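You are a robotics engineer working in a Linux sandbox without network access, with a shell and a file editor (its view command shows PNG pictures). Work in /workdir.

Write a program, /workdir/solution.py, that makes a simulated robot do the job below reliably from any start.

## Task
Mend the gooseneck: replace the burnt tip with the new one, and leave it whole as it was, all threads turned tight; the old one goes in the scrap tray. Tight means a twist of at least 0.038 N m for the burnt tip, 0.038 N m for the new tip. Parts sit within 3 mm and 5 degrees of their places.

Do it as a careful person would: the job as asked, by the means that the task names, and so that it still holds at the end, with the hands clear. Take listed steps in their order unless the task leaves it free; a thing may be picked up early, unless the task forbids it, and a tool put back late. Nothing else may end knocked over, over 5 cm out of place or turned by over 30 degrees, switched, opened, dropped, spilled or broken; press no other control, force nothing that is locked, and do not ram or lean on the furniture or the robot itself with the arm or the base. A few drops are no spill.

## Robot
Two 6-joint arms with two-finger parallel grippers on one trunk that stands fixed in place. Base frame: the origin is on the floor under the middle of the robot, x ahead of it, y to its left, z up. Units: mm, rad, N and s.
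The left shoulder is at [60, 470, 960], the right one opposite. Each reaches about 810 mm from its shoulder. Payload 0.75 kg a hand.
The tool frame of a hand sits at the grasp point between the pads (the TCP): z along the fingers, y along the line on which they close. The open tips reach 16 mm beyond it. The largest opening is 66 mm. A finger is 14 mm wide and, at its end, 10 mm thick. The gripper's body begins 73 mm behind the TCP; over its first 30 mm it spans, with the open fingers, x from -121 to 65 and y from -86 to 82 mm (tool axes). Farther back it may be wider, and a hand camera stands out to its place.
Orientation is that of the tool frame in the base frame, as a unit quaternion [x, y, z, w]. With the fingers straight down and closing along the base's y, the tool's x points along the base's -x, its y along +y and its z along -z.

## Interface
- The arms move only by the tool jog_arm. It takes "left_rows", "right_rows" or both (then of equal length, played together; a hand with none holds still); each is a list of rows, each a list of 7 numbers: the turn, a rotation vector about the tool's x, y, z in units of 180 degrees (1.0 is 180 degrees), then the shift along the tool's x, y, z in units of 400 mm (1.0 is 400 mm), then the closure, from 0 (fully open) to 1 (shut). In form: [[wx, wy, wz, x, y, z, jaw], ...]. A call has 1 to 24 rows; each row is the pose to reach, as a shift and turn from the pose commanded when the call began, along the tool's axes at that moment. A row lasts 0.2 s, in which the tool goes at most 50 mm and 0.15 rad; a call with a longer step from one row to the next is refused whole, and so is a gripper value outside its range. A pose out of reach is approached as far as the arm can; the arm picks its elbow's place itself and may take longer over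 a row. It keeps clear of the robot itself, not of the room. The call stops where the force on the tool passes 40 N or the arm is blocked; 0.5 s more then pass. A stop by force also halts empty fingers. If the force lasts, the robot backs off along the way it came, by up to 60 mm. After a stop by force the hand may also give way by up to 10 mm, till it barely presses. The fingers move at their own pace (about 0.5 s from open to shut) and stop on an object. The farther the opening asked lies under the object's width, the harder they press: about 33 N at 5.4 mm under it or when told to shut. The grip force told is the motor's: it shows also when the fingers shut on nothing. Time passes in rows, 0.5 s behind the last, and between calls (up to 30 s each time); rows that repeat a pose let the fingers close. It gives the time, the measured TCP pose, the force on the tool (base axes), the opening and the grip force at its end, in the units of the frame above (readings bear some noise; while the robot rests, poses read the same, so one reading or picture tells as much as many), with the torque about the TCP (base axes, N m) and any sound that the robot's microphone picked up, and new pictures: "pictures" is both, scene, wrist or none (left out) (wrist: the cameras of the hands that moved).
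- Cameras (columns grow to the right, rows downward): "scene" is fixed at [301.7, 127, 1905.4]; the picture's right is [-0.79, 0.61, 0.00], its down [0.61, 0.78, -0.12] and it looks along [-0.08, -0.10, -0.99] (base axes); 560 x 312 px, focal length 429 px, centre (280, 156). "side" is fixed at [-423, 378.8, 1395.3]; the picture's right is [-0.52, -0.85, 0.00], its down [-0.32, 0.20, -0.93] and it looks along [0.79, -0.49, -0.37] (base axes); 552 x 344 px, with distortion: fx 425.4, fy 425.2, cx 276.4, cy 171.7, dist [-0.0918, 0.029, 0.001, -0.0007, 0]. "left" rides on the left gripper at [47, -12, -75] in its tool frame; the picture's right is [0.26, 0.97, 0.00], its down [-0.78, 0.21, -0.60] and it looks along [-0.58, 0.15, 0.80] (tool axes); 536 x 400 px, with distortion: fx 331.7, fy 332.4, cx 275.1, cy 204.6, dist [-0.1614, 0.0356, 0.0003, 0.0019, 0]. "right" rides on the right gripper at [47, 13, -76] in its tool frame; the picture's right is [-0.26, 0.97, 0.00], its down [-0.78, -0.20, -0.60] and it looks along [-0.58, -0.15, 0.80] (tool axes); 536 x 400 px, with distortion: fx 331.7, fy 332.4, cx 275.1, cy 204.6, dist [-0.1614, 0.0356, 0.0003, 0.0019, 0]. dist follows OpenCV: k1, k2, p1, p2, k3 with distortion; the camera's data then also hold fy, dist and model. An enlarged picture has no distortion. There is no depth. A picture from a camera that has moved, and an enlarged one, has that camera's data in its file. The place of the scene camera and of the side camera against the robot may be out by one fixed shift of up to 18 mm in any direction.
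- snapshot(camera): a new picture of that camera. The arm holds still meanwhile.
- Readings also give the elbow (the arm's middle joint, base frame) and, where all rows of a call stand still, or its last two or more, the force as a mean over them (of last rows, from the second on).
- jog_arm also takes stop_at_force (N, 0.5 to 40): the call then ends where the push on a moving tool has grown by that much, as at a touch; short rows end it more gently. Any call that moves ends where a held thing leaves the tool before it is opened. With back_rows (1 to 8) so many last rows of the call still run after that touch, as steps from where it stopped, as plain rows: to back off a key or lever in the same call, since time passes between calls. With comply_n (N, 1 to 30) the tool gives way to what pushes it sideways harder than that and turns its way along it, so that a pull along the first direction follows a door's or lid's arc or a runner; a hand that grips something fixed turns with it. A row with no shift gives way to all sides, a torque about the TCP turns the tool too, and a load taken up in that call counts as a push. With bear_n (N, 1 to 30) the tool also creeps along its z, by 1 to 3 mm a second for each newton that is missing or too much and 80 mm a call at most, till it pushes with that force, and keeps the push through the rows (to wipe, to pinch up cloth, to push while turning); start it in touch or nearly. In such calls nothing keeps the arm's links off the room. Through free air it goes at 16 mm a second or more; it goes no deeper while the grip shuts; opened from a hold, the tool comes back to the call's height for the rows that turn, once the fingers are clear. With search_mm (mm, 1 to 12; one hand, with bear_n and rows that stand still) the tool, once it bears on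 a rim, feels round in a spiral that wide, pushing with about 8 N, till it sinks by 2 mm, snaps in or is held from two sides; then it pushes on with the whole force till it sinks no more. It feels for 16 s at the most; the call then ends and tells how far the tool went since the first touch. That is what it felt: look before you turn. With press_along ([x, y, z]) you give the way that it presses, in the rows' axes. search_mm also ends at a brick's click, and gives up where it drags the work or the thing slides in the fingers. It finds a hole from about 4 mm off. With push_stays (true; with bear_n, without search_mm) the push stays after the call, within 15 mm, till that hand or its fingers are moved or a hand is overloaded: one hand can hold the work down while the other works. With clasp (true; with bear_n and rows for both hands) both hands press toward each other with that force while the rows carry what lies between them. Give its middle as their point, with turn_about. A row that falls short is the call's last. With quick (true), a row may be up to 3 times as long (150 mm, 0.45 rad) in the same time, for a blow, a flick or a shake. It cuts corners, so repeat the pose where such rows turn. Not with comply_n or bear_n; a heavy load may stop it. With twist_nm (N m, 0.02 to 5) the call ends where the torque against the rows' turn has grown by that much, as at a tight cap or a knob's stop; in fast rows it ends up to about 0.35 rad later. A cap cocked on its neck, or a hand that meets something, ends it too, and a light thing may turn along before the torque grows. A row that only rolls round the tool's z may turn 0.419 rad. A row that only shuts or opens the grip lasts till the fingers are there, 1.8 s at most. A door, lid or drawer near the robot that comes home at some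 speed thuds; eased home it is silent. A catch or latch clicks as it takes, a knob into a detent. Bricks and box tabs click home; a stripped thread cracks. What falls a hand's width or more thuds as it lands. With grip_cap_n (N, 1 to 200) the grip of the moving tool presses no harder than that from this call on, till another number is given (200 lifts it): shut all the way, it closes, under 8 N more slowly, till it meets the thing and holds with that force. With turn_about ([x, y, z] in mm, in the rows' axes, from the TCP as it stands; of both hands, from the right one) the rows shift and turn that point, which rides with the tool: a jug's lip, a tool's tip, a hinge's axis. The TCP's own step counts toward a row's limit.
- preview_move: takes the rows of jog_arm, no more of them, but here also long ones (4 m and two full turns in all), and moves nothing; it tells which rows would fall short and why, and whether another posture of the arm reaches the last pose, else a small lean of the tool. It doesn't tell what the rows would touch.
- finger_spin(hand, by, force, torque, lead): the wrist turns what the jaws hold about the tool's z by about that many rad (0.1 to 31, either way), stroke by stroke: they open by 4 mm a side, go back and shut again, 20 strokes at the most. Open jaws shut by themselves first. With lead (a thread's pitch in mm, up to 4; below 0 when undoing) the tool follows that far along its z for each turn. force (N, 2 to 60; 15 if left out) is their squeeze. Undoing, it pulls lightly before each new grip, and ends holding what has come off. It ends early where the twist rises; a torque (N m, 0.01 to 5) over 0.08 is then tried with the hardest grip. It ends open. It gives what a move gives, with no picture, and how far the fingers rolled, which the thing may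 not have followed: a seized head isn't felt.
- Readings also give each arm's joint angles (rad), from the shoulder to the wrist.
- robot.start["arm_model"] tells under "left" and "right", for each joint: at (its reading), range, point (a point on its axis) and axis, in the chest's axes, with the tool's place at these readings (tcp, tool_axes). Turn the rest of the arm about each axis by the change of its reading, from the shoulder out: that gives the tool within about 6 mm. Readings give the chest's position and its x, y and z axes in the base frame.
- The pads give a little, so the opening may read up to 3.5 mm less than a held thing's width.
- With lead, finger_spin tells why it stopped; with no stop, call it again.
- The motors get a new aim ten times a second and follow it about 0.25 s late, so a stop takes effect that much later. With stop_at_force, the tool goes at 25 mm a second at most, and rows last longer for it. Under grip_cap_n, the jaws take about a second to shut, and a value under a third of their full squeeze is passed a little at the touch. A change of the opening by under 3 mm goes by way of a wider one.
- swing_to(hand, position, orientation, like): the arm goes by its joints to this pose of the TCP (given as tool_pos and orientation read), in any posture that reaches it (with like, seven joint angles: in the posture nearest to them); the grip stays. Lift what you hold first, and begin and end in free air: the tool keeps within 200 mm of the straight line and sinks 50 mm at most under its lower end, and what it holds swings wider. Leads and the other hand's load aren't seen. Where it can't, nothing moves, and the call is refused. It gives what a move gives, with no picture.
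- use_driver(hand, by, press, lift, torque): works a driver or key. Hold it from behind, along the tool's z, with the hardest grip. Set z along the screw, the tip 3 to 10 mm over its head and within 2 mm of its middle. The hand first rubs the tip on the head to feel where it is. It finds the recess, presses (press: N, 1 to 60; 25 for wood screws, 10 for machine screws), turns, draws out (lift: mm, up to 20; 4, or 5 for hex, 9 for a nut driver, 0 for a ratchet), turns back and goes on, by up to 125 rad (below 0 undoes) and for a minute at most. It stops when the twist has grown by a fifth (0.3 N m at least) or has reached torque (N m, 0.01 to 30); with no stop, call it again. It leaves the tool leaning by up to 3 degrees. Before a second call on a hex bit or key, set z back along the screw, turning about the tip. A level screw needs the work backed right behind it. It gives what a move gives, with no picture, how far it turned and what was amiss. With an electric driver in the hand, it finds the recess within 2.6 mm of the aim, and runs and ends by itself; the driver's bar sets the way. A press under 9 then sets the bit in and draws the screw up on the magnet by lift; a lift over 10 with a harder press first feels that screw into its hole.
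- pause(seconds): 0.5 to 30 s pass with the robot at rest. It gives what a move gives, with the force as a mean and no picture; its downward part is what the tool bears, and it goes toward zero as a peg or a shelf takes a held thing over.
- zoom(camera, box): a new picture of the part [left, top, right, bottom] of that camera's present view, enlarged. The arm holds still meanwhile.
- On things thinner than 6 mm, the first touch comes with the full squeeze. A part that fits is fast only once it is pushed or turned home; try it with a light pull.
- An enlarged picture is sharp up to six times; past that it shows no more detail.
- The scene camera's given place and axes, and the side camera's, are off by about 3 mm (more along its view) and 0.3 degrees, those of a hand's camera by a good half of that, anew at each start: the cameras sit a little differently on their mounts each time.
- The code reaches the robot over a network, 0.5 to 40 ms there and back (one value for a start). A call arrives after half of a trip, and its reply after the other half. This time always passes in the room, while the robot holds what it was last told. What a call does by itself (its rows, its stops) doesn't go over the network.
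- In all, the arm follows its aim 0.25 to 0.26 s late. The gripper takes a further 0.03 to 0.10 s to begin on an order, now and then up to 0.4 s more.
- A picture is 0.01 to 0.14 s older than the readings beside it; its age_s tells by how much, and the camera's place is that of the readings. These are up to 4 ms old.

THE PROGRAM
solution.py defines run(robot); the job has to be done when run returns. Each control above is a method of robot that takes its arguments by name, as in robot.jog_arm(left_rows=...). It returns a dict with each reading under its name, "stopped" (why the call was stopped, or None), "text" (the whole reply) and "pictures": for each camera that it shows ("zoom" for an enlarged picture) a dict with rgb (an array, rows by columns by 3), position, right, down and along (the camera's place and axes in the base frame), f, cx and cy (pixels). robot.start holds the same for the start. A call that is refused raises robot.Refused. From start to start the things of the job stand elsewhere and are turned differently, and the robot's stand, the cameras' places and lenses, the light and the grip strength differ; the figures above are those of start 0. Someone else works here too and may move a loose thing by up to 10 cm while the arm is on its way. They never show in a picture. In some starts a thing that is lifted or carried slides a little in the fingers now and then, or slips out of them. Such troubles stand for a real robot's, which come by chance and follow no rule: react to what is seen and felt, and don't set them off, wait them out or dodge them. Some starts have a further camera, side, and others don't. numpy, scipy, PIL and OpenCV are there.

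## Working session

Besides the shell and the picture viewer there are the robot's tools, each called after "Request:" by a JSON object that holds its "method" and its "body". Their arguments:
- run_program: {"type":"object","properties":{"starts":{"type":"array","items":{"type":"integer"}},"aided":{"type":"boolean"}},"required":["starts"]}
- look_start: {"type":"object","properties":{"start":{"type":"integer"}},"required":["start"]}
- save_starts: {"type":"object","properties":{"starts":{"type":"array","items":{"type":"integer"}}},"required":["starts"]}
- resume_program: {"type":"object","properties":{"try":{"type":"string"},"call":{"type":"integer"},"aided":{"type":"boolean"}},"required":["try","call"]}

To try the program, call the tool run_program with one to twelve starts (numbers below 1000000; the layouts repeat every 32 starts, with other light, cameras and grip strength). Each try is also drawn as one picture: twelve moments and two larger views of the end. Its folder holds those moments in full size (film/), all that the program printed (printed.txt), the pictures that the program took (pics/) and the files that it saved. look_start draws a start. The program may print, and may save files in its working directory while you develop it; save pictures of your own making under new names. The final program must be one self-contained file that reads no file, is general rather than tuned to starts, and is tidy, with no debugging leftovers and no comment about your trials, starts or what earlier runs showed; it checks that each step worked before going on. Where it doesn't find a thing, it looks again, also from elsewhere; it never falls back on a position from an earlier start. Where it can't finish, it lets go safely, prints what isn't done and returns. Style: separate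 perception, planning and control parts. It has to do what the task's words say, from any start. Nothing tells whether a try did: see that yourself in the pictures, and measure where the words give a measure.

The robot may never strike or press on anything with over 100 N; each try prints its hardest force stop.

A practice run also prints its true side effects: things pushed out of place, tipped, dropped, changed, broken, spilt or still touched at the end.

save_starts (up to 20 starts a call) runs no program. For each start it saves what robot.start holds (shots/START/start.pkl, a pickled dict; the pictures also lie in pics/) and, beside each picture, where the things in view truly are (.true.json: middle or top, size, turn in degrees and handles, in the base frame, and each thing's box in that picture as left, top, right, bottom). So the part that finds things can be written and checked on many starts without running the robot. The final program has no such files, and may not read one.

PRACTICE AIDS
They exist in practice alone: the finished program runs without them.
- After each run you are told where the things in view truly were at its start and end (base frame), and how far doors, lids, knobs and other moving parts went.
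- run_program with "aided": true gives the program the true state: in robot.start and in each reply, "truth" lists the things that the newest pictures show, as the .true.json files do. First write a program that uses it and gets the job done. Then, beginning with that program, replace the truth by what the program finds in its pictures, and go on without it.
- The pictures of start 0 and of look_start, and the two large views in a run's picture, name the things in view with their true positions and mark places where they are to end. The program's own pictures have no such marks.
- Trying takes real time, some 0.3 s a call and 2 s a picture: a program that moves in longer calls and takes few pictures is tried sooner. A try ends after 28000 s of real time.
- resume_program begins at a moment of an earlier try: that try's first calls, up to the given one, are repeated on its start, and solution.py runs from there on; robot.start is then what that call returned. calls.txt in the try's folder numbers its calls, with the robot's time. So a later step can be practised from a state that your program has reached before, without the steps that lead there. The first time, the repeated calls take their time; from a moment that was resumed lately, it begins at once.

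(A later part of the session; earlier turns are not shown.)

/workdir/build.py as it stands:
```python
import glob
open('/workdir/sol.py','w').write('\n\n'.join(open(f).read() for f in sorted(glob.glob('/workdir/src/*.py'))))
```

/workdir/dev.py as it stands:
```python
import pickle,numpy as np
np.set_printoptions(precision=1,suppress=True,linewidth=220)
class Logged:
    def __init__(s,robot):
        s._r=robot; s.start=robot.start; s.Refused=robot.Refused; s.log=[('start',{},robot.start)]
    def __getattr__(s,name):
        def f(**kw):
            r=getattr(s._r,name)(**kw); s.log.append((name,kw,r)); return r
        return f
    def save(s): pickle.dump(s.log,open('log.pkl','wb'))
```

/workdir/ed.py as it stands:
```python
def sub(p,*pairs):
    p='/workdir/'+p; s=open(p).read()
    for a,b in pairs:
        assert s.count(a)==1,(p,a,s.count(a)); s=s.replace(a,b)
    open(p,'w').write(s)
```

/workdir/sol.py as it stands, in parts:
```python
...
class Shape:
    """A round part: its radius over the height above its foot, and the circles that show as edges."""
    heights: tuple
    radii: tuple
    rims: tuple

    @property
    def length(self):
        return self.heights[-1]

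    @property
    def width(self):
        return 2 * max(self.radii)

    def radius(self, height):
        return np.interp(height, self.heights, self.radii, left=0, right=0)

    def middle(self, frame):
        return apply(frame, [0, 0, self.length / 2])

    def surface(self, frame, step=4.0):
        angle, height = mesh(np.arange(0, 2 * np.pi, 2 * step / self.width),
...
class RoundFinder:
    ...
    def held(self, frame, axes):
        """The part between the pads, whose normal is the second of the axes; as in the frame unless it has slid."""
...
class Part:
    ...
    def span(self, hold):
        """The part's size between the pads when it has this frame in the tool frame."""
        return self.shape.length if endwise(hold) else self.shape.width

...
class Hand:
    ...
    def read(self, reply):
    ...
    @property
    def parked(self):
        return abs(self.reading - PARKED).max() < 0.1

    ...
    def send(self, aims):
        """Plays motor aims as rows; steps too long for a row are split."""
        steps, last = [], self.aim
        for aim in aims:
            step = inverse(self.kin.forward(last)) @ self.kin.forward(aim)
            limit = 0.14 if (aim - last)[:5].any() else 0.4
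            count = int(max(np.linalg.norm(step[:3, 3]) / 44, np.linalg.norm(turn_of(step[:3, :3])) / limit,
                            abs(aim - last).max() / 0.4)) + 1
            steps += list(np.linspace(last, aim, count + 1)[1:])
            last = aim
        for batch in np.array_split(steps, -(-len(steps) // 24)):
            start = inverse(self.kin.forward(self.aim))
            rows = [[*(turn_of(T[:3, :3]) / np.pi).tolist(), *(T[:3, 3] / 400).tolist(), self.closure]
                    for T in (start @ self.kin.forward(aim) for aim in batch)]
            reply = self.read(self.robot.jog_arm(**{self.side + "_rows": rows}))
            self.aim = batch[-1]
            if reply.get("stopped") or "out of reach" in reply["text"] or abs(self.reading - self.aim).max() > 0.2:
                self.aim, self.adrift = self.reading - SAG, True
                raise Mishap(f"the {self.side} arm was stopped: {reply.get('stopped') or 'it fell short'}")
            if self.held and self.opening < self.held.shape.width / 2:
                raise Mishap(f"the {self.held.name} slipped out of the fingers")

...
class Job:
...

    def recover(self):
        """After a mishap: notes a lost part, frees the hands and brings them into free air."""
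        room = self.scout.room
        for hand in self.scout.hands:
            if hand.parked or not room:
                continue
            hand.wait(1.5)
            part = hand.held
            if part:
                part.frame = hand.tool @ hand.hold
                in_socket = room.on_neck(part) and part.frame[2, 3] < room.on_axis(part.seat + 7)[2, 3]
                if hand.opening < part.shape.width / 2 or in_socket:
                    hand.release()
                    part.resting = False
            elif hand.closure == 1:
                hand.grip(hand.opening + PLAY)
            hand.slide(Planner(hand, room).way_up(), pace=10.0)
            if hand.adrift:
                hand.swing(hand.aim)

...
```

Request:
{"method": "run_program", "body": {"starts": [360,361,362,363,364,365,366,367,368,369,370,371]}}

```text
start 360: the program ran to its end; ended at 498 s after 311 calls; force stops 0; side effects: none; picture: runs/046_start360/film.png
truly, at the start (base frame, mm): new tip middle [347.0, -25.0, 868.0], turned -117.0 degrees; push-on nozzle middle [400.0, 50.0, 975.0], turned -90.0 degrees; scrap top [511.0, 195.0, 854.0], turned -78.0 degrees; scrap tray middle [511.0, 195.0, 862.0], turned -78.0 degrees; wire brush middle [610.0, 100.0, 870.0], turned -85.0 degrees
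truly, at the end (base frame, mm): new tip middle [400.0, 50.0, 986.0], turned 74.0 degrees; push-on nozzle middle [400.0, 50.0, 975.0], turned -90.0 degrees; burnt tip middle [503.0, 193.0, 859.0], turned -114.0 degrees; scrap top [511.0, 195.0, 854.0], turned -78.0 degrees
truly, parts that move: torch trigger slides from 0 (shut) to 3 (open) mm: -0 at the start, -0 to -0 on the way, -0 at the end
The gooseneck is mended.

start 361: the program ran to its end; ended at 422 s after 267 calls; force stops 0; side effects: none; picture: runs/046_start361/film.png
truly, at the start (base frame, mm): new tip middle [413.0, 59.0, 868.0], turned 98.0 degrees; push-on nozzle middle [350.0, 100.0, 975.0], turned -90.0 degrees; scrap top [449.0, 176.0, 854.0], turned -177.0 degrees; scrap tray middle [449.0, 176.0, 862.0], turned -177.0 degrees; wire brush middle [560.0, 150.0, 870.0], turned -85.0 degrees
truly, at the end (base frame, mm): new tip middle [350.0, 100.0, 986.0], turned -68.0 degrees; push-on nozzle middle [351.0, 100.0, 975.0], turned -93.0 degrees; burnt tip middle [455.0, 189.0, 859.0], turned 33.0 degrees; scrap top [449.0, 176.0, 854.0], turned -177.0 degrees; steel test strip middle [575.0, 400.0, 853.0], turned -95.0 degrees; steel test strip middle [580.0, 560.0, 853.0], turned -87.0 degrees; scrap tray middle [449.0, 176.0, 862.0], turned -177.0 degrees
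truly, parts that move: torch trigger slides from 0 (shut) to 3 (open) mm: -0 at the start, -0 to -0 on the way, -0 at the end
The gooseneck is mended.

start 362: the program ran to its end; ended at 462 s after 304 calls; force stops 0; side effects: none; picture: runs/046_start362/film.png
truly, at the start (base frame, mm): new tip middle [370.0, -218.0, 876.0], turned 111.0 degrees; push-on nozzle middle [400.0, -250.0, 975.0], turned -90.0 degrees; scrap top [464.0, -40.0, 854.0], turned -94.0 degrees; wire brush middle [610.0, -200.0, 870.0], turned -85.0 degrees; scrap tray middle [464.0, -40.0, 862.0], turned -94.0 degrees
truly, at the end (base frame, mm): new tip middle [400.0, -250.0, 986.0], turned -56.0 degrees; push-on nozzle middle [400.0, -250.0, 975.0], turned -90.0 degrees; burnt tip middle [459.0, -45.0, 859.0], turned -51.0 degrees; scrap top [464.0, -40.0, 854.0], turned -94.0 degrees
truly, parts that move: torch trigger slides from 0 (shut) to 3 (open) mm: -0 at the start, -0 to -0 on the way, -0 at the end
The gooseneck is mended.

start 363: the program ran to its end; ended at 559 s after 344 calls; force stops 0; side effects: none; picture: runs/046_start363/film.png
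truly, at the start (base frame, mm): new tip middle [402.0, -12.0, 855.0], turned -91.0 degrees; push-on nozzle middle [350.0, -100.0, 975.0], turned -90.0 degrees; burnt tip middle [350.0, -100.0, 986.0], turned -90.0 degrees; scrap top [290.0, 116.0, 854.0], turned -95.0 degrees; scrap tray middle [290.0, 116.0, 862.0], turned -95.0 degrees; wire brush middle [560.0, -50.0, 870.0], turned -85.0 degrees; steel test strip middle [575.0, 200.0, 853.0], turned -95.0 degrees
truly, at the end (base frame, mm): new tip middle [350.0, -100.0, 986.0], turned 139.0 degrees; push-on nozzle middle [350.0, -100.0, 975.0], turned -89.0 degrees; burnt tip middle [283.0, 104.0, 859.0], turned -30.0 degrees; scrap top [290.0, 116.0, 854.0], turned -95.0 degrees; steel test strip middle [580.0, 360.0, 853.0], turned -87.0 degrees
truly, parts that move: torch trigger slides from 0 (shut) to 3 (open) mm: -0 at the start, -0 to -0 on the way, -0 at the end
The gooseneck is mended.

start 364: the program ran to its end; ended at 431 s after 268 calls; force stops 0; side effects: none; picture: runs/046_start364/film.png
truly, at the start (base frame, mm): new tip middle [264.0, 26.0, 868.0], turned -5.0 degrees; push-on nozzle middle [350.0, 100.0, 975.0], turned -90.0 degrees; burnt tip middle [350.0, 100.0, 986.0], turned -90.0 degrees; scrap top [441.0, 152.0, 854.0], turned -48.0 degrees; scrap tray middle [441.0, 152.0, 862.0], turned -48.0 degrees; steel test strip middle [575.0, 400.0, 853.0], turned -95.0 degrees; wire brush middle [560.0, 150.0, 870.0], turned -85.0 degrees
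truly, at the end (base frame, mm): new tip middle [350.0, 100.0, 986.0], turned 178.0 degrees; push-on nozzle middle [350.0, 100.0, 975.0], turned -90.0 degrees; burnt tip middle [433.0, 159.0, 859.0], turned 32.0 degrees; scrap top [441.0, 152.0, 854.0], turned -48.0 degrees; steel test strip middle [575.0, 400.0, 853.0], turned -95.0 degrees; steel test strip middle [580.0, 560.0, 853.0], turned -87.0 degrees
truly, parts that move: torch trigger slides from 0 (shut) to 3 (open) mm: -0 at the start, -0 to -0 on the way, -0 at the end
The gooseneck is mended.

start 365: the program ran to its end; ended at 745 s after 453 calls; force stops 1, the hardest at 40 N; side effects: none; picture: runs/046_start365/film.png
truly, at the start (base frame, mm): new tip middle [473.0, -131.0, 868.0], turned -50.0 degrees; push-on nozzle middle [350.0, -100.0, 975.0], turned -90.0 degrees; burnt tip middle [350.0, -100.0, 986.0], turned -90.0 degrees; scrap top [440.0, 2.0, 854.0], turned -90.0 degrees; scrap tray middle [440.0, 2.0, 862.0], turned -90.0 degrees; wire brush middle [560.0, -50.0, 870.0], turned -85.0 degrees; steel test strip middle [575.0, 200.0, 853.0], turned -95.0 degrees
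truly, at the end (base frame, mm): new tip middle [350.0, -100.0, 986.0], turned 145.0 degrees; push-on nozzle middle [350.0, -100.0, 975.0], turned -28.0 degrees; burnt tip middle [432.0, -5.0, 859.0], turned -46.0 degrees; scrap top [440.0, 2.0, 854.0], turned -90.0 degrees; steel test strip middle [580.0, 360.0, 853.0], turned -87.0 degrees
truly, parts that move: torch trigger slides from 0 (shut) to 3 (open) mm: -0 at the start, -0 to -0 on the way, -0 at the end
Mishap in taking the nozzle off: the right arm was stopped: stopped in row 9 (right hand): the force on the tool passed its limit at 40 N (the readings are from after the stop); the commanded pose is now the measured one.
Mishap in taking the nozzle off: the right arm was stopped: stopped in row 4 (right hand): the held thing left the tool; the commanded pose is now the measured one.
Mishap in screwing the new tip in: the new tip has been moved.
The gooseneck is mended.

start 366: the program ran to its end; ended at 431 s after 283 calls; force stops 0; side effects: none; picture: runs/046_start366/film.png
truly, at the start (base frame, mm): new tip middle [435.0, -134.0, 868.0], turned -4.0 degrees; push-on nozzle middle [350.0, -200.0, 975.0], turned -90.0 degrees; scrap top [366.0, -18.0, 854.0], turned -112.0 degrees; wire brush middle [560.0, -150.0, 870.0], turned -85.0 degrees
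truly, at the end (base frame, mm): new tip middle [350.0, -200.0, 986.0], turned 173.0 degrees; push-on nozzle middle [350.0, -200.0, 975.0], turned -90.0 degrees; burnt tip middle [355.0, -23.0, 859.0], turned -24.0 degrees; scrap top [366.0, -18.0, 854.0], turned -112.0 degrees
truly, parts that move: torch trigger slides from 0 (shut) to 3 (open) mm: -0 at the start, -0 to -0 on the way, -0 at the end
The gooseneck is mended.

start 367: the program ran to its end; ended at 430 s after 275 calls; force stops 0; side effects: none; picture: runs/046_start367/film.png
truly, at the start (base frame, mm): new tip middle [430.0, -173.0, 868.0], turned 29.0 degrees; push-on nozzle middle [350.0, -100.0, 975.0], turned -90.0 degrees; burnt tip middle [350.0, -100.0, 986.0], turned -90.0 degrees; scrap top [423.0, 102.0, 854.0], turned -65.0 degrees; scrap tray middle [423.0, 102.0, 862.0], turned -65.0 degrees; wire brush middle [560.0, -50.0, 870.0], turned -85.0 degrees; steel test strip middle [580.0, 360.0, 853.0], turned -87.0 degrees
truly, at the end (base frame, mm): new tip middle [350.0, -100.0, 986.0], turned -147.0 degrees; push-on nozzle middle [350.0, -100.0, 975.0], turned -90.0 degrees; burnt tip middle [426.0, 95.0, 859.0], turned 4.0 degrees; scrap top [423.0, 102.0, 854.0], turned -65.0 degrees; steel test strip middle [580.0, 360.0, 853.0], turned -87.0 degrees
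truly, parts that move: torch trigger slides from 0 (shut) to 3 (open) mm: -0 at the start, -0 to -0 on the way, -0 at the end
The gooseneck is mended.

start 368: the program ran to its end; ended at 569 s after 354 calls; force stops 0; side effects: none; picture: runs/046_start368/film.png
truly, at the start (base frame, mm): new tip middle [502.0, -118.0, 868.0], turned 87.0 degrees; push-on nozzle middle [400.0, -50.0, 975.0], turned -90.0 degrees; burnt tip middle [400.0, -50.0, 986.0], turned -90.0 degrees; scrap top [444.0, 160.0, 854.0], turned -66.0 degrees; scrap tray middle [444.0, 160.0, 862.0], turned -66.0 degrees; wire brush middle [610.0, 0.0, 870.0], turned -85.0 degrees
truly, at the end (base frame, mm): new tip middle [400.0, -50.0, 986.0], turned -105.0 degrees; push-on nozzle middle [400.0, -50.0, 975.0], turned -90.0 degrees; burnt tip middle [447.0, 150.0, 859.0], turned 36.0 degrees; scrap top [444.0, 160.0, 854.0], turned -66.0 degrees
truly, parts that move: torch trigger slides from 0 (shut) to 3 (open) mm: -0 at the start, -0 to -0 on the way, -0 at the end
The gooseneck is mended.

start 369: the program ran to its end; ended at 458 s after 297 calls; force stops 0; side effects: none; picture: runs/046_start369/film.png
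truly, at the start (base frame, mm): new tip middle [346.0, -203.0, 856.0], turned -175.0 degrees; push-on nozzle middle [350.0, -150.0, 975.0], turned -90.0 degrees; burnt tip middle [350.0, -150.0, 986.0], turned -90.0 degrees; scrap top [444.0, -40.0, 854.0], turned -115.0 degrees; scrap tray middle [444.0, -40.0, 862.0], turned -115.0 degrees; wire brush middle [560.0, -100.0, 870.0], turned -85.0 degrees; steel test strip middle [580.0, 310.0, 853.0], turned -87.0 degrees
truly, at the end (base frame, mm): new tip middle [350.0, -150.0, 986.0], turned -152.0 degrees; push-on nozzle middle [350.0, -150.0, 975.0], turned -90.0 degrees; burnt tip middle [430.0, -42.0, 859.0], turned -54.0 degrees; scrap top [444.0, -40.0, 854.0], turned -115.0 degrees; steel test strip middle [580.0, 310.0, 853.0], turned -87.0 degrees
truly, parts that move: torch trigger slides from 0 (shut) to 3 (open) mm: -0 at the start, -0 to -0 on the way, -0 at the end
The gooseneck is mended.

start 370: the program ran to its end; ended at 468 s after 306 calls; force stops 0; side effects: none; picture: runs/046_start370/film.png
truly, at the start (base frame, mm): new tip middle [247.0, -57.0, 868.0], turned -67.0 degrees; push-on nozzle middle [350.0, -100.0, 975.0], turned -90.0 degrees; burnt tip middle [350.0, -100.0, 986.0], turned -90.0 degrees; scrap top [310.0, 136.0, 854.0], turned -110.0 degrees; scrap tray middle [310.0, 136.0, 862.0], turned -110.0 degrees; wire brush middle [560.0, -50.0, 870.0], turned -85.0 degrees; steel test strip middle [575.0, 200.0, 853.0], turned -95.0 degrees
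truly, at the end (base frame, mm): new tip middle [350.0, -100.0, 986.0], turned 79.0 degrees; push-on nozzle middle [350.0, -101.0, 975.0], turned -90.0 degrees; burnt tip middle [310.0, 129.0, 859.0], turned -21.0 degrees; scrap top [310.0, 136.0, 854.0], turned -110.0 degrees; steel test strip middle [580.0, 360.0, 853.0], turned -87.0 degrees; scrap tray middle [310.0, 136.0, 862.0], turned -110.0 degrees
truly, parts that move: torch trigger slides from 0 (shut) to 3 (open) mm: -0 at the start, -0 to -0 on the way, -0 at the end
Mishap in putting the nozzle on: the nozzle has been moved.
The gooseneck is mended.

start 371: the program ran to its end; ended at 414 s after 271 calls; force stops 0; side effects: none; picture: runs/046_start371/film.png
truly, at the start (base frame, mm): new tip middle [493.0, -147.0, 868.0], turned 164.0 degrees; push-on nozzle middle [400.0, -150.0, 975.0], turned -90.0 degrees; burnt tip middle [400.0, -150.0, 986.0], turned -90.0 degrees; scrap top [488.0, -44.0, 854.0], turned -73.0 degrees; scrap tray middle [488.0, -44.0, 862.0], turned -73.0 degrees; wire brush middle [610.0, -100.0, 870.0], turned -85.0 degrees
truly, at the end (base frame, mm): new tip middle [400.0, -150.0, 986.0], turned -16.0 degrees; push-on nozzle middle [399.0, -150.0, 975.0], turned -90.0 degrees; burnt tip middle [478.0, -45.0, 859.0], turned 117.0 degrees; scrap top [488.0, -44.0, 854.0], turned -73.0 degrees
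truly, parts that move: torch trigger slides from 0 (shut) to 3 (open) mm: -0 at the start, -0 to -0 on the way, -0 at the end
The gooseneck is mended.
```

View /workdir/runs/046_start365/film.png

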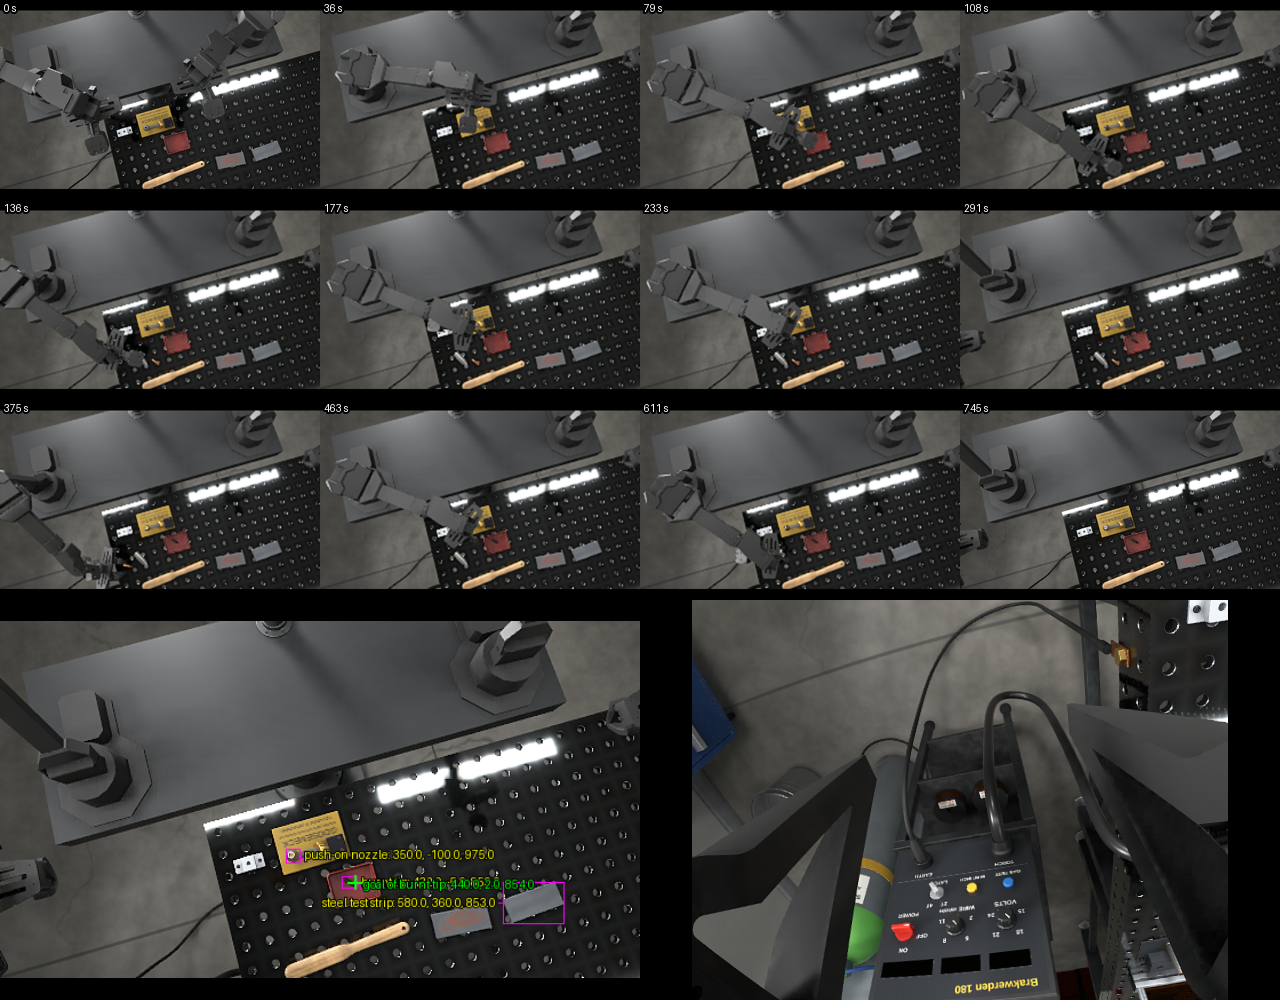

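```bash
cd /workdir && ls runs/046_start365 runs/046_start365/pics | head -60 && cut -c1-260 runs/046_start365/calls.txt | sed -n 25,100p
```

```text
runs/046_start365:
calls.txt
film
film.png
pics
printed.txt
solution.py

runs/046_start365/pics:
000_left.json
000_left.png
000_right.json
000_right.png
000_scene.json
000_scene.png
000_side.json
000_side.png
004_zoom.json
004_zoom.png
005_zoom.json
005_zoom.png
006_zoom.json
006_zoom.png
007_zoom.json
007_zoom.png
011_right.json
011_right.png
015_right.json
015_right.png
016_zoom.json
016_zoom.png
020_right.json
020_right.png
021_zoom.json
021_zoom.png
027_right.json
027_right.png
028_zoom.json
028_zoom.png
032_right.json
032_right.png
033_zoom.json
033_zoom.png
042_right.json
042_right.png
043_zoom.json
043_zoom.png
047_right.json
047_right.png
059_right.json
059_right.png
060_zoom.json
060_zoom.png
065_right.json
065_right.png
066_zoom.json
066_zoom.png
070_right.json
070_right.png
071_zoom.json
25 53.6 s pause
26 53.7 s snapshot
27 54.9 s zoom
28 67.6 s jog_arm
29 71.6 s jog_arm
30 72.6 s pause
31 73.7 s pause
32 74.7 s pause
33 75.7 s pause
34 75.8 s snapshot
35 76.1 s zoom
36 78.6 s jog_arm
37 79.6 s pause
38 79.7 s snapshot
39 81.4 s jog_arm
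40 82.8 s jog_arm
41 84.1 s jog_arm
42 85.5 s jog_arm
43 86.8 s jog_arm
44 88.1 s jog_arm
45 89.1 s jog_arm
46 91.8 s jog_arm
47 92.9 s pause
48 92.9 s snapshot
49 93.1 s zoom
50 96.7 s jog_arm
51 102.2 s jog_arm
52 103.3 s pause
53 103.3 s snapshot
54 103.5 s zoom
55 107.4 s jog_arm
56 108.5 s pause
57 108.5 s snapshot
58 108.6 s zoom
59 111.8 s jog_arm
60 114.4 s jog_arm
61 116.7 s jog_arm
62 118.8 s pause
63 120.0 s jog_arm
64 122.1 s pause
65 123.0 s jog_arm
66 124.8 s jog_arm
67 125.5 s swing_to
68 129.1 s jog_arm
69 129.1 s zoom
70 129.1 s zoom
71 129.2 s zoom
72 129.2 s zoom
73 130.8 s jog_arm
74 134.0 s jog_arm
75 135.0 s pause
76 135.1 s snapshot
77 136.1 s zoom
78 139.9 s jog_arm
79 140.9 s pause
80 142.0 s pause
81 142.0 s snapshot
82 142.9 s zoom
83 146.8 s jog_arm
84 152.2 s jog_arm
85 157.6 s jog_arm
86 158.6 s pause
87 158.6 s snapshot
88 160.7 s jog_arm
89 161.7 s pause
90 161.7 s snapshot
91 163.2 s jog_arm
92 164.1 s jog_arm
93 167.8 s jog_arm
94 168.7 s jog_arm
95 170.1 s jog_arm
96 171.0 s jog_arm
97 174.6 s jog_arm
98 175.6 s pause
99 175.6 s snapshot
100 176.7 s jog_arm
```

```bash
cd /workdir && cat mont.py; ls runs/046_start365/pics | grep png | sed -n 14,40p; cat runs/046_start365/printed.txt | head; head -5 runs/046_start365/calls.txt; cat devrun.py | head -120
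```

```text
import sys,cv2,numpy as np
def mont(files,out,cols=2,scale=1.0,labels=None):
    ims=[cv2.imread(f) if isinstance(f,str) else f for f in files]
    ims=[cv2.resize(i,None,fx=scale,fy=scale,interpolation=cv2.INTER_CUBIC if scale>1 else cv2.INTER_AREA) for i in ims]
    h=max(i.shape[0] for i in ims); w=max(i.shape[1] for i in ims)
    rows=(len(ims)+cols-1)//cols
    M=np.zeros((rows*h,cols*w,3),np.uint8)
    for k,i in enumerate(ims):
        r,c=divmod(k,cols); M[r*h:r*h+i.shape[0],c*w:c*w+i.shape[1]]=i
        l=labels[k] if labels else (files[k][-28:] if isinstance(files[k],str) else str(k))
        cv2.putText(M,l,(c*w+3,r*h+14),0,0.45,(0,255,255),1)
    cv2.imwrite(out,M)
if __name__=='__main__':
    mont(sys.argv[4:],sys.argv[1],int(sys.argv[2]),float(sys.argv[3]))
027_right.png
028_zoom.png
032_right.png
033_zoom.png
042_right.png
043_zoom.png
047_right.png
059_right.png
060_zoom.png
065_right.png
066_zoom.png
070_right.png
071_zoom.png
085_zoom.png
086_zoom.png
087_zoom.png
088_zoom.png
092_right.png
093_zoom.png
098_right.png
099_zoom.png
106_right.png
109_right.png
119_right.png
129_right.png
142_right.png
154_right.png
Mishap in taking the nozzle off: the right arm was stopped: stopped in row 9 (right hand): the force on the tool passed its limit at 40 N (the readings are from after the stop); the commanded pose is now the measured one.
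Mishap in taking the nozzle off: the right arm was stopped: stopped in row 4 (right hand): the held thing left the tool; the commanded pose is now the measured one.
Mishap in screwing the new tip in: the new tip has been moved.
The gooseneck is mended.
1 5.0 s swing_to
2 6.7 s swing_to
3 6.8 s zoom
4 6.8 s zoom
5 6.8 s zoom
import sys; sys.path.insert(0,'/workdir')
import sol,pickle,time,traceback,io,cv2
from sol import *
from dev import Logged
np.set_printoptions(precision=1,suppress=True,linewidth=220)
OUT=[]; S={}; CAP=int(open('/workdir/cap.txt').read())
def say(*a): OUT.append('%3d %5.1f '%(len(S['robot'].log)-1,S.get('clock',0))+' '.join(map(str,a)))
def fr(F): return 'None' if F is None else '%s ax%s'%(F[:3,3]-S.get('G',0),F[:3,2]*57.3)
def wrap(cls,name,after=None,before=None):
    f=getattr(cls,name)
    def g(self,*a,**k):
        b=before(self,*a,**k) if before else None
        r=f(self,*a,**k)
        if after: after(self,r,b,*a,**k)
        return r
    setattr(cls,name,g)
def rd(h,r,b,reply):
    S['clock']=reply['clock']
    if len(S['robot'].log)>CAP: raise KeyboardInterrupt('dev cap')
    if reply.get('heard') or reply.get('stopped'): say('!!',reply.get('heard'),reply.get('stopped'))
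wrap(Hand,'read',rd)
def lk(h,v,b):
    d=h.tool[:3,3]-b[:3,3]
    if not v.aligned or np.linalg.norm(d)>0.7: say('look',h.side[0],v.aligned,getattr(v,'quality',(0,0))[:2],d,'z%.0f'%(h.tool[2,3]-h.table.z))
wrap(Hand,'look',lk,lambda h:h.tool)
wrap(Hand,'settle',lambda h,r,b,goal,**k:say('settle',len(S['robot'].log)-b,h.tool[:3,3]-goal[:3,3],'F',h.force) if len(S['robot'].log)>b else None,lambda h,*a,**k:len(S['robot'].log))
LAG=[]
def rl(h,r,b,a):
    LAG.append('%d/%.2f'%((a-h.reading[5])*1e3,h.torque[2]))
    if abs(a)>2.8 or r>0.07: say('roll',' '.join(LAG),'at',h.tool[:3,3]-S['G'],'F',h.force); LAG.clear()
wrap(Hand,'roll',rl)
wrap(Hand,'release',lambda h,r,b,**k:say('release',b and fr(b.frame),'F',h.force),lambda h,**k:h.held)
wrap(Handler,'shut_on',lambda s,r,b,h,p:say('shut',p.name,h.opening,'hold',h.hold[:3,3],h.hold[:3,2]*57.3))
wrap(Handler,'pick',None,lambda s,h,p,st:say('pick',h.side,p.name,fr(p.frame),'lean %.0f cost %.1f'%(180-57.3*lean_of(st.tool),st.cost),st.joints))
FIT=[]
def ft(f,r,b,*a):
    FIT.append((r.share,f.views,f.shape,r.frame,f))
wrap(RoundFinder,'fit',ft)
def shot(tag):
    if not FIT: return 0
    q,vs,shape,F,fd=max(FIT,key=lambda x:x[0]); FIT.clear()
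    for k,v in enumerate(vs):
        im=v.rgb[...,::-1].astype(np.uint8).copy(); P=shape.outline(F,v.eye)[0]
        for p in v.project(P[v.shows(P)]): cv2.circle(im,(int(p[0]*16),int(p[1]*16)),12,(0,255,0),-1,cv2.LINE_AA,4)
        cv2.imwrite('f%03d_%s%d.jpg'%(len(S['robot'].log)-1,tag,k),im)
    return '%.2f/%.2f'%(q,fd.coloured(F))
wrap(Scout,'check_hold',lambda s,r,b,h:say('hold q',shot('hold'),h.hold[:3,3],h.hold[:3,2]*57.3,'foot',(h.tool@h.hold)[:3,3]-S['G']))
wrap(Scout,'confirm',lambda s,r,b,h,p:say('confirm',r,shot('conf'),p.frame[:3,3]-b[:3,3]),lambda s,h,p:p.frame)
wrap(Scout,'measure',lambda s,r,b,p,m,**k:say('measure',p.name,m-S['G'],r,shot('meas'),r and fr(p.frame)))
def nk(s,r,b,h,p,**k):
    if 'G' not in S: S['G']=np.r_[p.frame[:2,3],s.table.z]; say('G',S['G'],'scene',s.room.gooseneck[:3,3],'table',s.table.z)
    say('neck',p.name,r,shot('neck'),fr(p.frame))
wrap(Scout,'find_on_neck',nk)
wrap(Scout,'check_tray',lambda s,r,b,v:say('TRAY MOVED',fr(s.room.tray)) if s.room.tray is not b else None,lambda s,v:s.room.tray)
wrap(Scout,'find_tray',lambda s,r,b,*a:say('tray',fr(s.room.tray),'squares',len(s.room.chart.bare_squares),'clutter',len(s.room.chart.clutter)))
wrap(Job,'is_free',lambda j,r,b,f:say('free',r,'%.1f'%(j.hand.tool[2,3]-b[0]),[round(x[2][j.hand.side+'_wrist_force'][2]) for x in S['robot'].log[b[1]:]]),lambda j,f:(j.hand.tool[2,3],len(S['robot'].log)))
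wrap(Job,'push',lambda j,r,b,t,f:say('push',j.hand.tool[:3,3]-t[:3,3],j.hand.force,j.hand.snapped))
wrap(Job,'succeeds',None,lambda j,n,st:say('==',st.__name__,'real %.0f'%(time.time()-S['t0'])))
def pr(*a):
    say('PRINT',*a); print(*a)
    if sys.exc_info()[0] and sys.exc_info()[0] not in (Mishap,Trouble): OUT.append(traceback.format_exc()[-900:])
sol.print=pr
def run(robot):
    S.clear(); OUT.clear(); S['robot']=robot=Logged(robot); S['t0']=time.time()
    try: sol.run(robot)
    except BaseException: OUT.append(traceback.format_exc()); print(traceback.format_exc()[-700:])
    say('real %.0f cpu %.0f'%(time.time()-S['t0'],time.process_time()))
    robot.save(); open('trace.txt','w').write('\n'.join(OUT)+'\n')
# ---- records for offline work on the fitter
REC=[]
def pc(h,v,b,picture,sides=(-1,1)): v.src=dict(picture=picture,tool=h.tool,opening=h.opening,mount=h.mount,sides=sides,T=v.T,gains=h.gains)
wrap(Hand,'picture',pc)
def rec(kind,part,views,**k):
    tr={}
    for n,kw,rep in S['robot'].log[-6:]:
        for t in rep.get('truth') or []: tr[t['name']]=t
    REC.append(dict(kind=kind,part=part.name,views=[v.src for v in views],truth=tr,call=len(S['robot'].log)-1,**k))
LAST=[]
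def fi(f,r,b,views,*a):
    if all(hasattr(v,'src') for v in views): LAST.append(views)
wrap(RoundFinder,'__init__',fi)
def recwrap(name,kind,getpart,before):
    def bf(s,*a,**k): LAST.clear(); return before(s,*a,**k)
    def af(s,r,b,*a,**k):
        for vs in LAST: rec(kind,getpart(*a),vs,table=s.table,G=s.room.gooseneck,result=r,**b)
    wrap(Scout,name,af,bf)
recwrap('check_hold','hold',lambda h:h.held,lambda s,h:dict(hold=h.hold))
recwrap('confirm','confirm',lambda h,p:p,lambda s,h,p:dict(frame=p.frame))
recwrap('measure','measure',lambda p,m:p,lambda s,p,m,**k:dict(middle=m))
recwrap('find_on_neck','neck',lambda h,p:p,lambda s,h,p,reach=3,**k:dict(reach=reach))
_run=run
def run(robot):
    REC.clear(); _run(robot); pickle.dump(REC,open('rec.pkl','wb'))

# ---- test of the recovery code: the harness itself opens the fingers in the middle of a carry
import os,zlib
if os.path.exists('/workdir/drops.flag'):
    _travel=Scout.travel
    def travel(self,hand,joints):
        if 'rng' not in S:
            S['rng']=np.random.default_rng(zlib.crc32(self.robot.start['pictures']['scene']['rgb'].tobytes())); S['carry']=0
            S['when']=set(S['rng'].choice(4,2,replace=False))
        if hand.held and np.linalg.norm(hand.pose_at(joints)[:3,3]-hand.tool[:3,3])>50:
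            if not S.get('skip',{}).get(hand.held.name+S['step']):
                S.setdefault('skip',{})[hand.held.name+S['step']]=1; S['carry']+=1
                if S['carry']-1 in S['when']:
                    path=Planner(hand,self.room).route(joints,hand.held.shape.surface(hand.hold,step=8.0))
                    hand.follow(path[:int(S['rng'].integers(len(path)))+1]); part=hand.held
                    say('DROP',part.name,fr(hand.tool@hand.hold)); hand.held=None; hand.grip(part.shape.width+5); hand.held=part; hand.grip(0)
        return _travel(self,hand,joints)
    Scout.travel=travel
    wrap(Job,'succeeds',None,lambda j,n,st:S.update(step=n))

# ---- test of the recovery code: the harness lets the nozzle go over the tray
if os.path.exists('/workdir/tray.flag'):
    _travel2=Scout.travel
    def travel2(self,hand,joints):
        if hand.held and hand.held.name=='nozzle' and not S.get('dropped'):
            S['dropped']=1; rng=np.random.default_rng(zlib.crc32(self.robot.start['pictures']['scene']['rgb'].tobytes())); part=hand.held
            spot=apply(self.room.tray,[rng.uniform(-35,35),rng.uniform(-22,22),48])
```

```bash
cd /workdir && P=runs/046_start365/pics && python3 mont.py v/m.png 3 0.8 $P/060_zoom.png $P/065_right.png $P/066_zoom.png $P/070_right.png $P/071_zoom.png $P/093_zoom.png && cat $P/070_right.json | head -40; sed -n 120,140p devrun.py; cat old/stub.py; cat dev.py
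```

```text
{"position": [388.2, -194.6, 998.1], "right": [-0.4864, 0.8732, 0.0316], "down": [0.6764, 0.3533, 0.6462], "along": [0.5531, 0.3357, -0.7625], "f": 331.7, "cx": 275.1, "cy": 204.6, "fy": 332.4, "dist": [-0.1614, 0.0356, 0.0003, 0.0019, 0], "model": "radial", "age_s": 0.028}            spot=apply(self.room.tray,[rng.uniform(-35,35),rng.uniform(-22,22),48])
            axis=unit(np.r_[rng.normal(0,0.3,2),1])
            stop=Planner(hand,self.room).place(part,hand.hold,[(k,axis_frame(spot,about(2,k)@axis)) for k in range(6)])
            if stop:
                _travel2(self,hand,stop.joints); hand.slide(stop.tool)
                say('DROP',part.name,fr(hand.tool@hand.hold)); hand.held=None; hand.grip(part.shape.width+25); hand.slide(stop.hover); hand.held=part; hand.grip(0)
        return _travel2(self,hand,joints)
    Scout.travel=travel2
import sys; sys.path.insert(0,'/workdir')
from devrun import run
import pickle,numpy as np
np.set_printoptions(precision=1,suppress=True,linewidth=220)
class Logged:
    def __init__(s,robot):
        s._r=robot; s.start=robot.start; s.Refused=robot.Refused; s.log=[('start',{},robot.start)]
    def __getattr__(s,name):
        def f(**kw):
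            r=getattr(s._r,name)(**kw); s.log.append((name,kw,r)); return r
        return f
    def save(s): pickle.dump(s.log,open('log.pkl','wb'))
```

View /workdir/v/m.png

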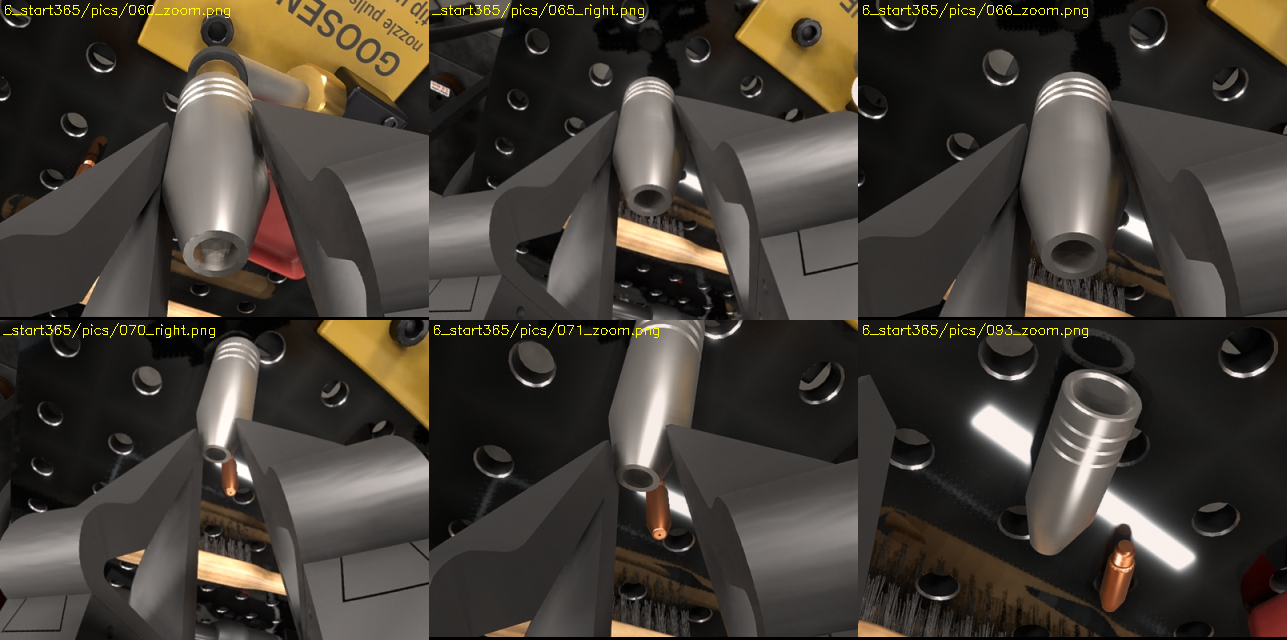

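```bash
cd /workdir && grep -n "width / 2" src/*.py | grep opening && python3 - <<'E'
import glob
from ed import sub
f=[p for p in glob.glob('src/*.py') if 'def parked' in open(p).read()][0]
sub(f,('''    @property
    def shoulder(self):
        return self.kin.shoulder''','''    @property
    def lost_hold(self):
        """The fingers have shut farther than the body of the held part would let them."""
        return self.held is not None and self.opening < self.held.span(self.hold) - 5

    @property
    def shoulder(self):
        return self.kin.shoulder'''),
('if self.held and self.opening < self.held.shape.width / 2:','if self.lost_hold:'))
g=[p for p in glob.glob('src/*.py') if 'def recover' in open(p).read()][0]
sub(g,('if hand.opening < part.shape.width / 2 or in_socket:','if hand.lost_hold or in_socket:'))
E
python3 build.py && diff old/sol046.py sol.py; cp old/stub.py solution.py
```

```text
src/m_hand.py:143:            if self.held and self.opening < self.held.shape.width / 2:
src/p_job.py:357:                if hand.opening < part.shape.width / 2 or in_socket:
1436a1437,1441
>     def lost_hold(self):
>         """The fingers have shut farther than the body of the held part would let them."""
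>         return self.held is not None and self.opening < self.held.span(self.hold) - 5
> 
>     @property
1528c1533
<             if self.held and self.opening < self.held.shape.width / 2:
---
>             if self.lost_hold:
2201c2206
<                 if hand.opening < part.shape.width / 2 or in_socket:
---
>                 if hand.lost_hold or in_socket:
```

Request:
{"method": "run_program", "body": {"starts": [365], "aided": true}}

```text
start 365: the program ran to its end; ended at 563 s after 346 calls; force stops 0; side effects: none; picture: runs/047_start365/film.png
truly, at the start (base frame, mm): new tip middle [473.0, -131.0, 868.0], turned -50.0 degrees; push-on nozzle middle [350.0, -100.0, 975.0], turned -90.0 degrees; burnt tip middle [350.0, -100.0, 986.0], turned -90.0 degrees; scrap top [440.0, 2.0, 854.0], turned -90.0 degrees; scrap tray middle [440.0, 2.0, 862.0], turned -90.0 degrees; wire brush middle [560.0, -50.0, 870.0], turned -85.0 degrees; steel test strip middle [575.0, 200.0, 853.0], turned -95.0 degrees
truly, at the end (base frame, mm): new tip middle [350.0, -100.0, 986.0], turned 109.0 degrees; push-on nozzle middle [350.0, -100.0, 975.0], turned -90.0 degrees; burnt tip middle [434.0, 4.0, 859.0], turned 4.0 degrees; scrap top [440.0, 2.0, 854.0], turned -90.0 degrees; steel test strip middle [580.0, 360.0, 853.0], turned -87.0 degrees
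truly, parts that move: torch trigger slides from 0 (shut) to 3 (open) mm: -0 at the start, -0 to -0 on the way, -0 at the end
Mishap in scrapping the burnt tip: the right arm was stopped: stopped in row 14 (right hand): the held thing left the tool; the commanded pose is now the measured one.
The gooseneck is mended.
```

```bash
cd /workdir && cp old/sol046.py solution.py && d=$(ls -d runs/*start365 | tail -1) && echo $d && cut -c1-220 $d/trace.txt | head -60
```

```text
runs/047_start365
  0   0.0 == survey real 6
  6  10.1 tray [433.5  -1.7 847.3] ax[ 0.   0.  57.3] squares 33 clutter 1
  9  21.6 look r True (0, 0) [-5.6  1.9 -3.6] z257
 13  30.3 look r True (0, 0) [ 0.8 -0.4 -0.2] z229
 18  36.5 G [ 345.2 -102.9  847.3] scene [ 343.5 -104.7  847.3] table 847.2916140558833
 18  36.5 neck nozzle True 0.95/0.94 [ 0.   0.  92.1] ax[-0.  -0.  57.3]
 24  46.9 look r True (0, 0) [ 1.1 -1.6  3. ] z110
 28  53.6 look r True (0, 0) [-0.3  1.1  0.6] z96
 29  53.6 measure new tip [120.8 -31.5  18.1] True 0.91/0.94 [123.2 -30.7  -0. ] ax[-0.  -0.  57.3]
 29  53.6 == take_nozzle_off real 68
 29  53.6 pick right nozzle [ 0.   0.  92.3] ax[ 0.   0.  57.3] lean -0 cost 0.6 [ 0.9  0.4  1.  -0.   1.7  0.1]
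 34  66.7 confirm True 0.94/0.87 [ 0.  -0.1  0. ]
 37  70.5 look r True (0, 0) [ 0.9 -1.1  0.4] z136
 39  73.5 settle 2 [0.2 0.3 0.3] F [1.3 1.8 1. ]
 40  74.4 shut nozzle 22.7 hold [ 0.1 -0.  36.3] [  0.    0.  -57.3]
 41  77.2 !! pop None
 43  78.2 look r True (0, 0) [-0.5  0.7 -0.1] z155
 44  78.2 hold q 0.91/0.95 [ 0.4 -0.1 37.7] [ -0.4  -0.  -57.3] foot [ -0.5  -1.  117.1]
 49  89.7 look r True (0, 0) [ 0.1 -0.9  0.8] z111
 50  89.7 hold q 0.93/0.90 [ 0.5 -0.  37.7] [ -0.4  -0.1 -57.3] foot [ 75.5 -77.2  72.9]
 53  95.4 look r True (0, 0) [0.  0.5 0.5] z42
 54  95.4 hold q 0.92/0.91 [ 0.4 -0.1 37.8] [ -0.4  -0.1 -57.3] foot [ 74.  -76.    4.6]
 55  98.2 settle 1 [ 0.1  0.2 -1.4] F [ 1.5  0.8 -1.3]
 57 100.7 release [ 73.9 -74.9  -0.3] ax[ 0.1  0.  57.3] F [3.6 3.1 1.2]
 58 103.5 == unscrew_burnt_tip real 127
 63 113.1 look r True (0, 0) [-0.1 -0.7 -1. ] z186
 66 116.2 look r True (0, 0) [0.2 0.7 0.6] z153
 67 117.8 settle 1 [-0.   0.5 -0.5] F [2.  2.9 1.2]
 68 118.7 shut burnt tip 8.9 hold [-0.4 -0.  29.3] [  0.    0.  -57.3]
 69 122.3 roll -8/-0.01 at [  1.    0.2 148.1] F [-0.3 -0.5 -1.1]
 71 124.5 free False -0.3 [-6, 0]
 72 125.5 release [  0.2   0.1 118.5] ax[ 0.2  0.2 57.3] F [-0.2  0.1 -0.6]
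 73 129.0 roll 7/-0.01 at [  1.4   0.8 148.4] F [ 0.  -0.2  0.2]
 78 134.4 settle 3 [-0.7  0.6 -0.4] F [-0.8 -0.4 -0.3]
 79 135.3 shut burnt tip 8.6 hold [-0.3 -0.  29.1] [  0.2   0.  -57.3]
 80 138.9 roll -8/-0.02 at [  0.6   0.1 148.5] F [0.1 0.  0.6]
 82 141.2 free False 0.2 [-7, 0]
 83 142.1 release [  0.2  -0.3 119.6] ax[ 0.3  0.2 57.3] F [0.3 1.5 1.2]
 84 145.7 roll 8/-0.01 at [  1.    0.6 149.3] F [1.7 1.6 0.2]
 88 149.6 settle 2 [-0.6  0.8  0.9] F [3.3 3.1 1.7]
 89 150.5 shut burnt tip 8.7 hold [-0.7 -0.  29.2] [  0.3   0.  -57.3]
 90 154.1 roll -7/-0.03 at [  1.1  -0.2 150.4] F [0.  0.2 1.5]
 92 156.3 free False -0.3 [-8, -2]
 93 157.3 release [  0.6  -0.5 120.9] ax[ 0.1  0.1 57.3] F [-0.9  0.1 -0.3]
 94 160.8 roll 8/0.00 at [  1.9   0.6 149.6] F [3.3 4.  2.2]
 97 163.4 settle 1 [ 0.7  0.1 -0. ] F [ 0.2  0.3 -0.3]
 98 164.3 shut burnt tip 8.8 hold [-0.8 -0.  27.1] [  0.3   0.  -57.3]
 99 167.9 roll -4/-0.02 at [  0.9   0.2 148.3] F [-2.3 -1.5  0.3]
101 170.2 free False 0.3 [-9, 4]
102 171.6 release [  0.5   0.1 121.5] ax[ 0.1  0.  57.3] F [-1.1 -0.7 -0.8]
103 175.1 roll 4/0.00 at [  1.2   0.6 149.8] F [-0.5 -0.7 -0.8]
105 176.1 look r True (0, 0) [ 0.2 -0.1 -0.8] z149
108 180.4 settle 3 [-0.4  0.8  1.6] F [1.3 2.7 1.5]
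109 181.3 shut burnt tip 8.5 hold [-0.8 -0.  28.1] [  0.4   0.  -57.3]
110 184.8 roll -7/0.00 at [  1.4  -1.  150.8] F [ 0.1 -0.3 -0.2]
112 186.5 free True 4.8 [-3, -3]
117 191.8 look r True (0, 0) [-0.1  0.4  1.1] z192
118 191.8 hold q 0.71/0.80 [-0.9  0.  27.3] [  0.2   0.  -57.3] foot [ -2.1  -0.7 164.5]
118 191.8 == scrap_burnt_tip real 202
119 198.2 !! thud stopped in row 14 (right hand): the held thing left the tool; the commanded pose is now the measured one
```

```bash
cd /workdir && cp sol.py solution.py && cp sol.py old/sol048.py
```

```text
(no output)
```

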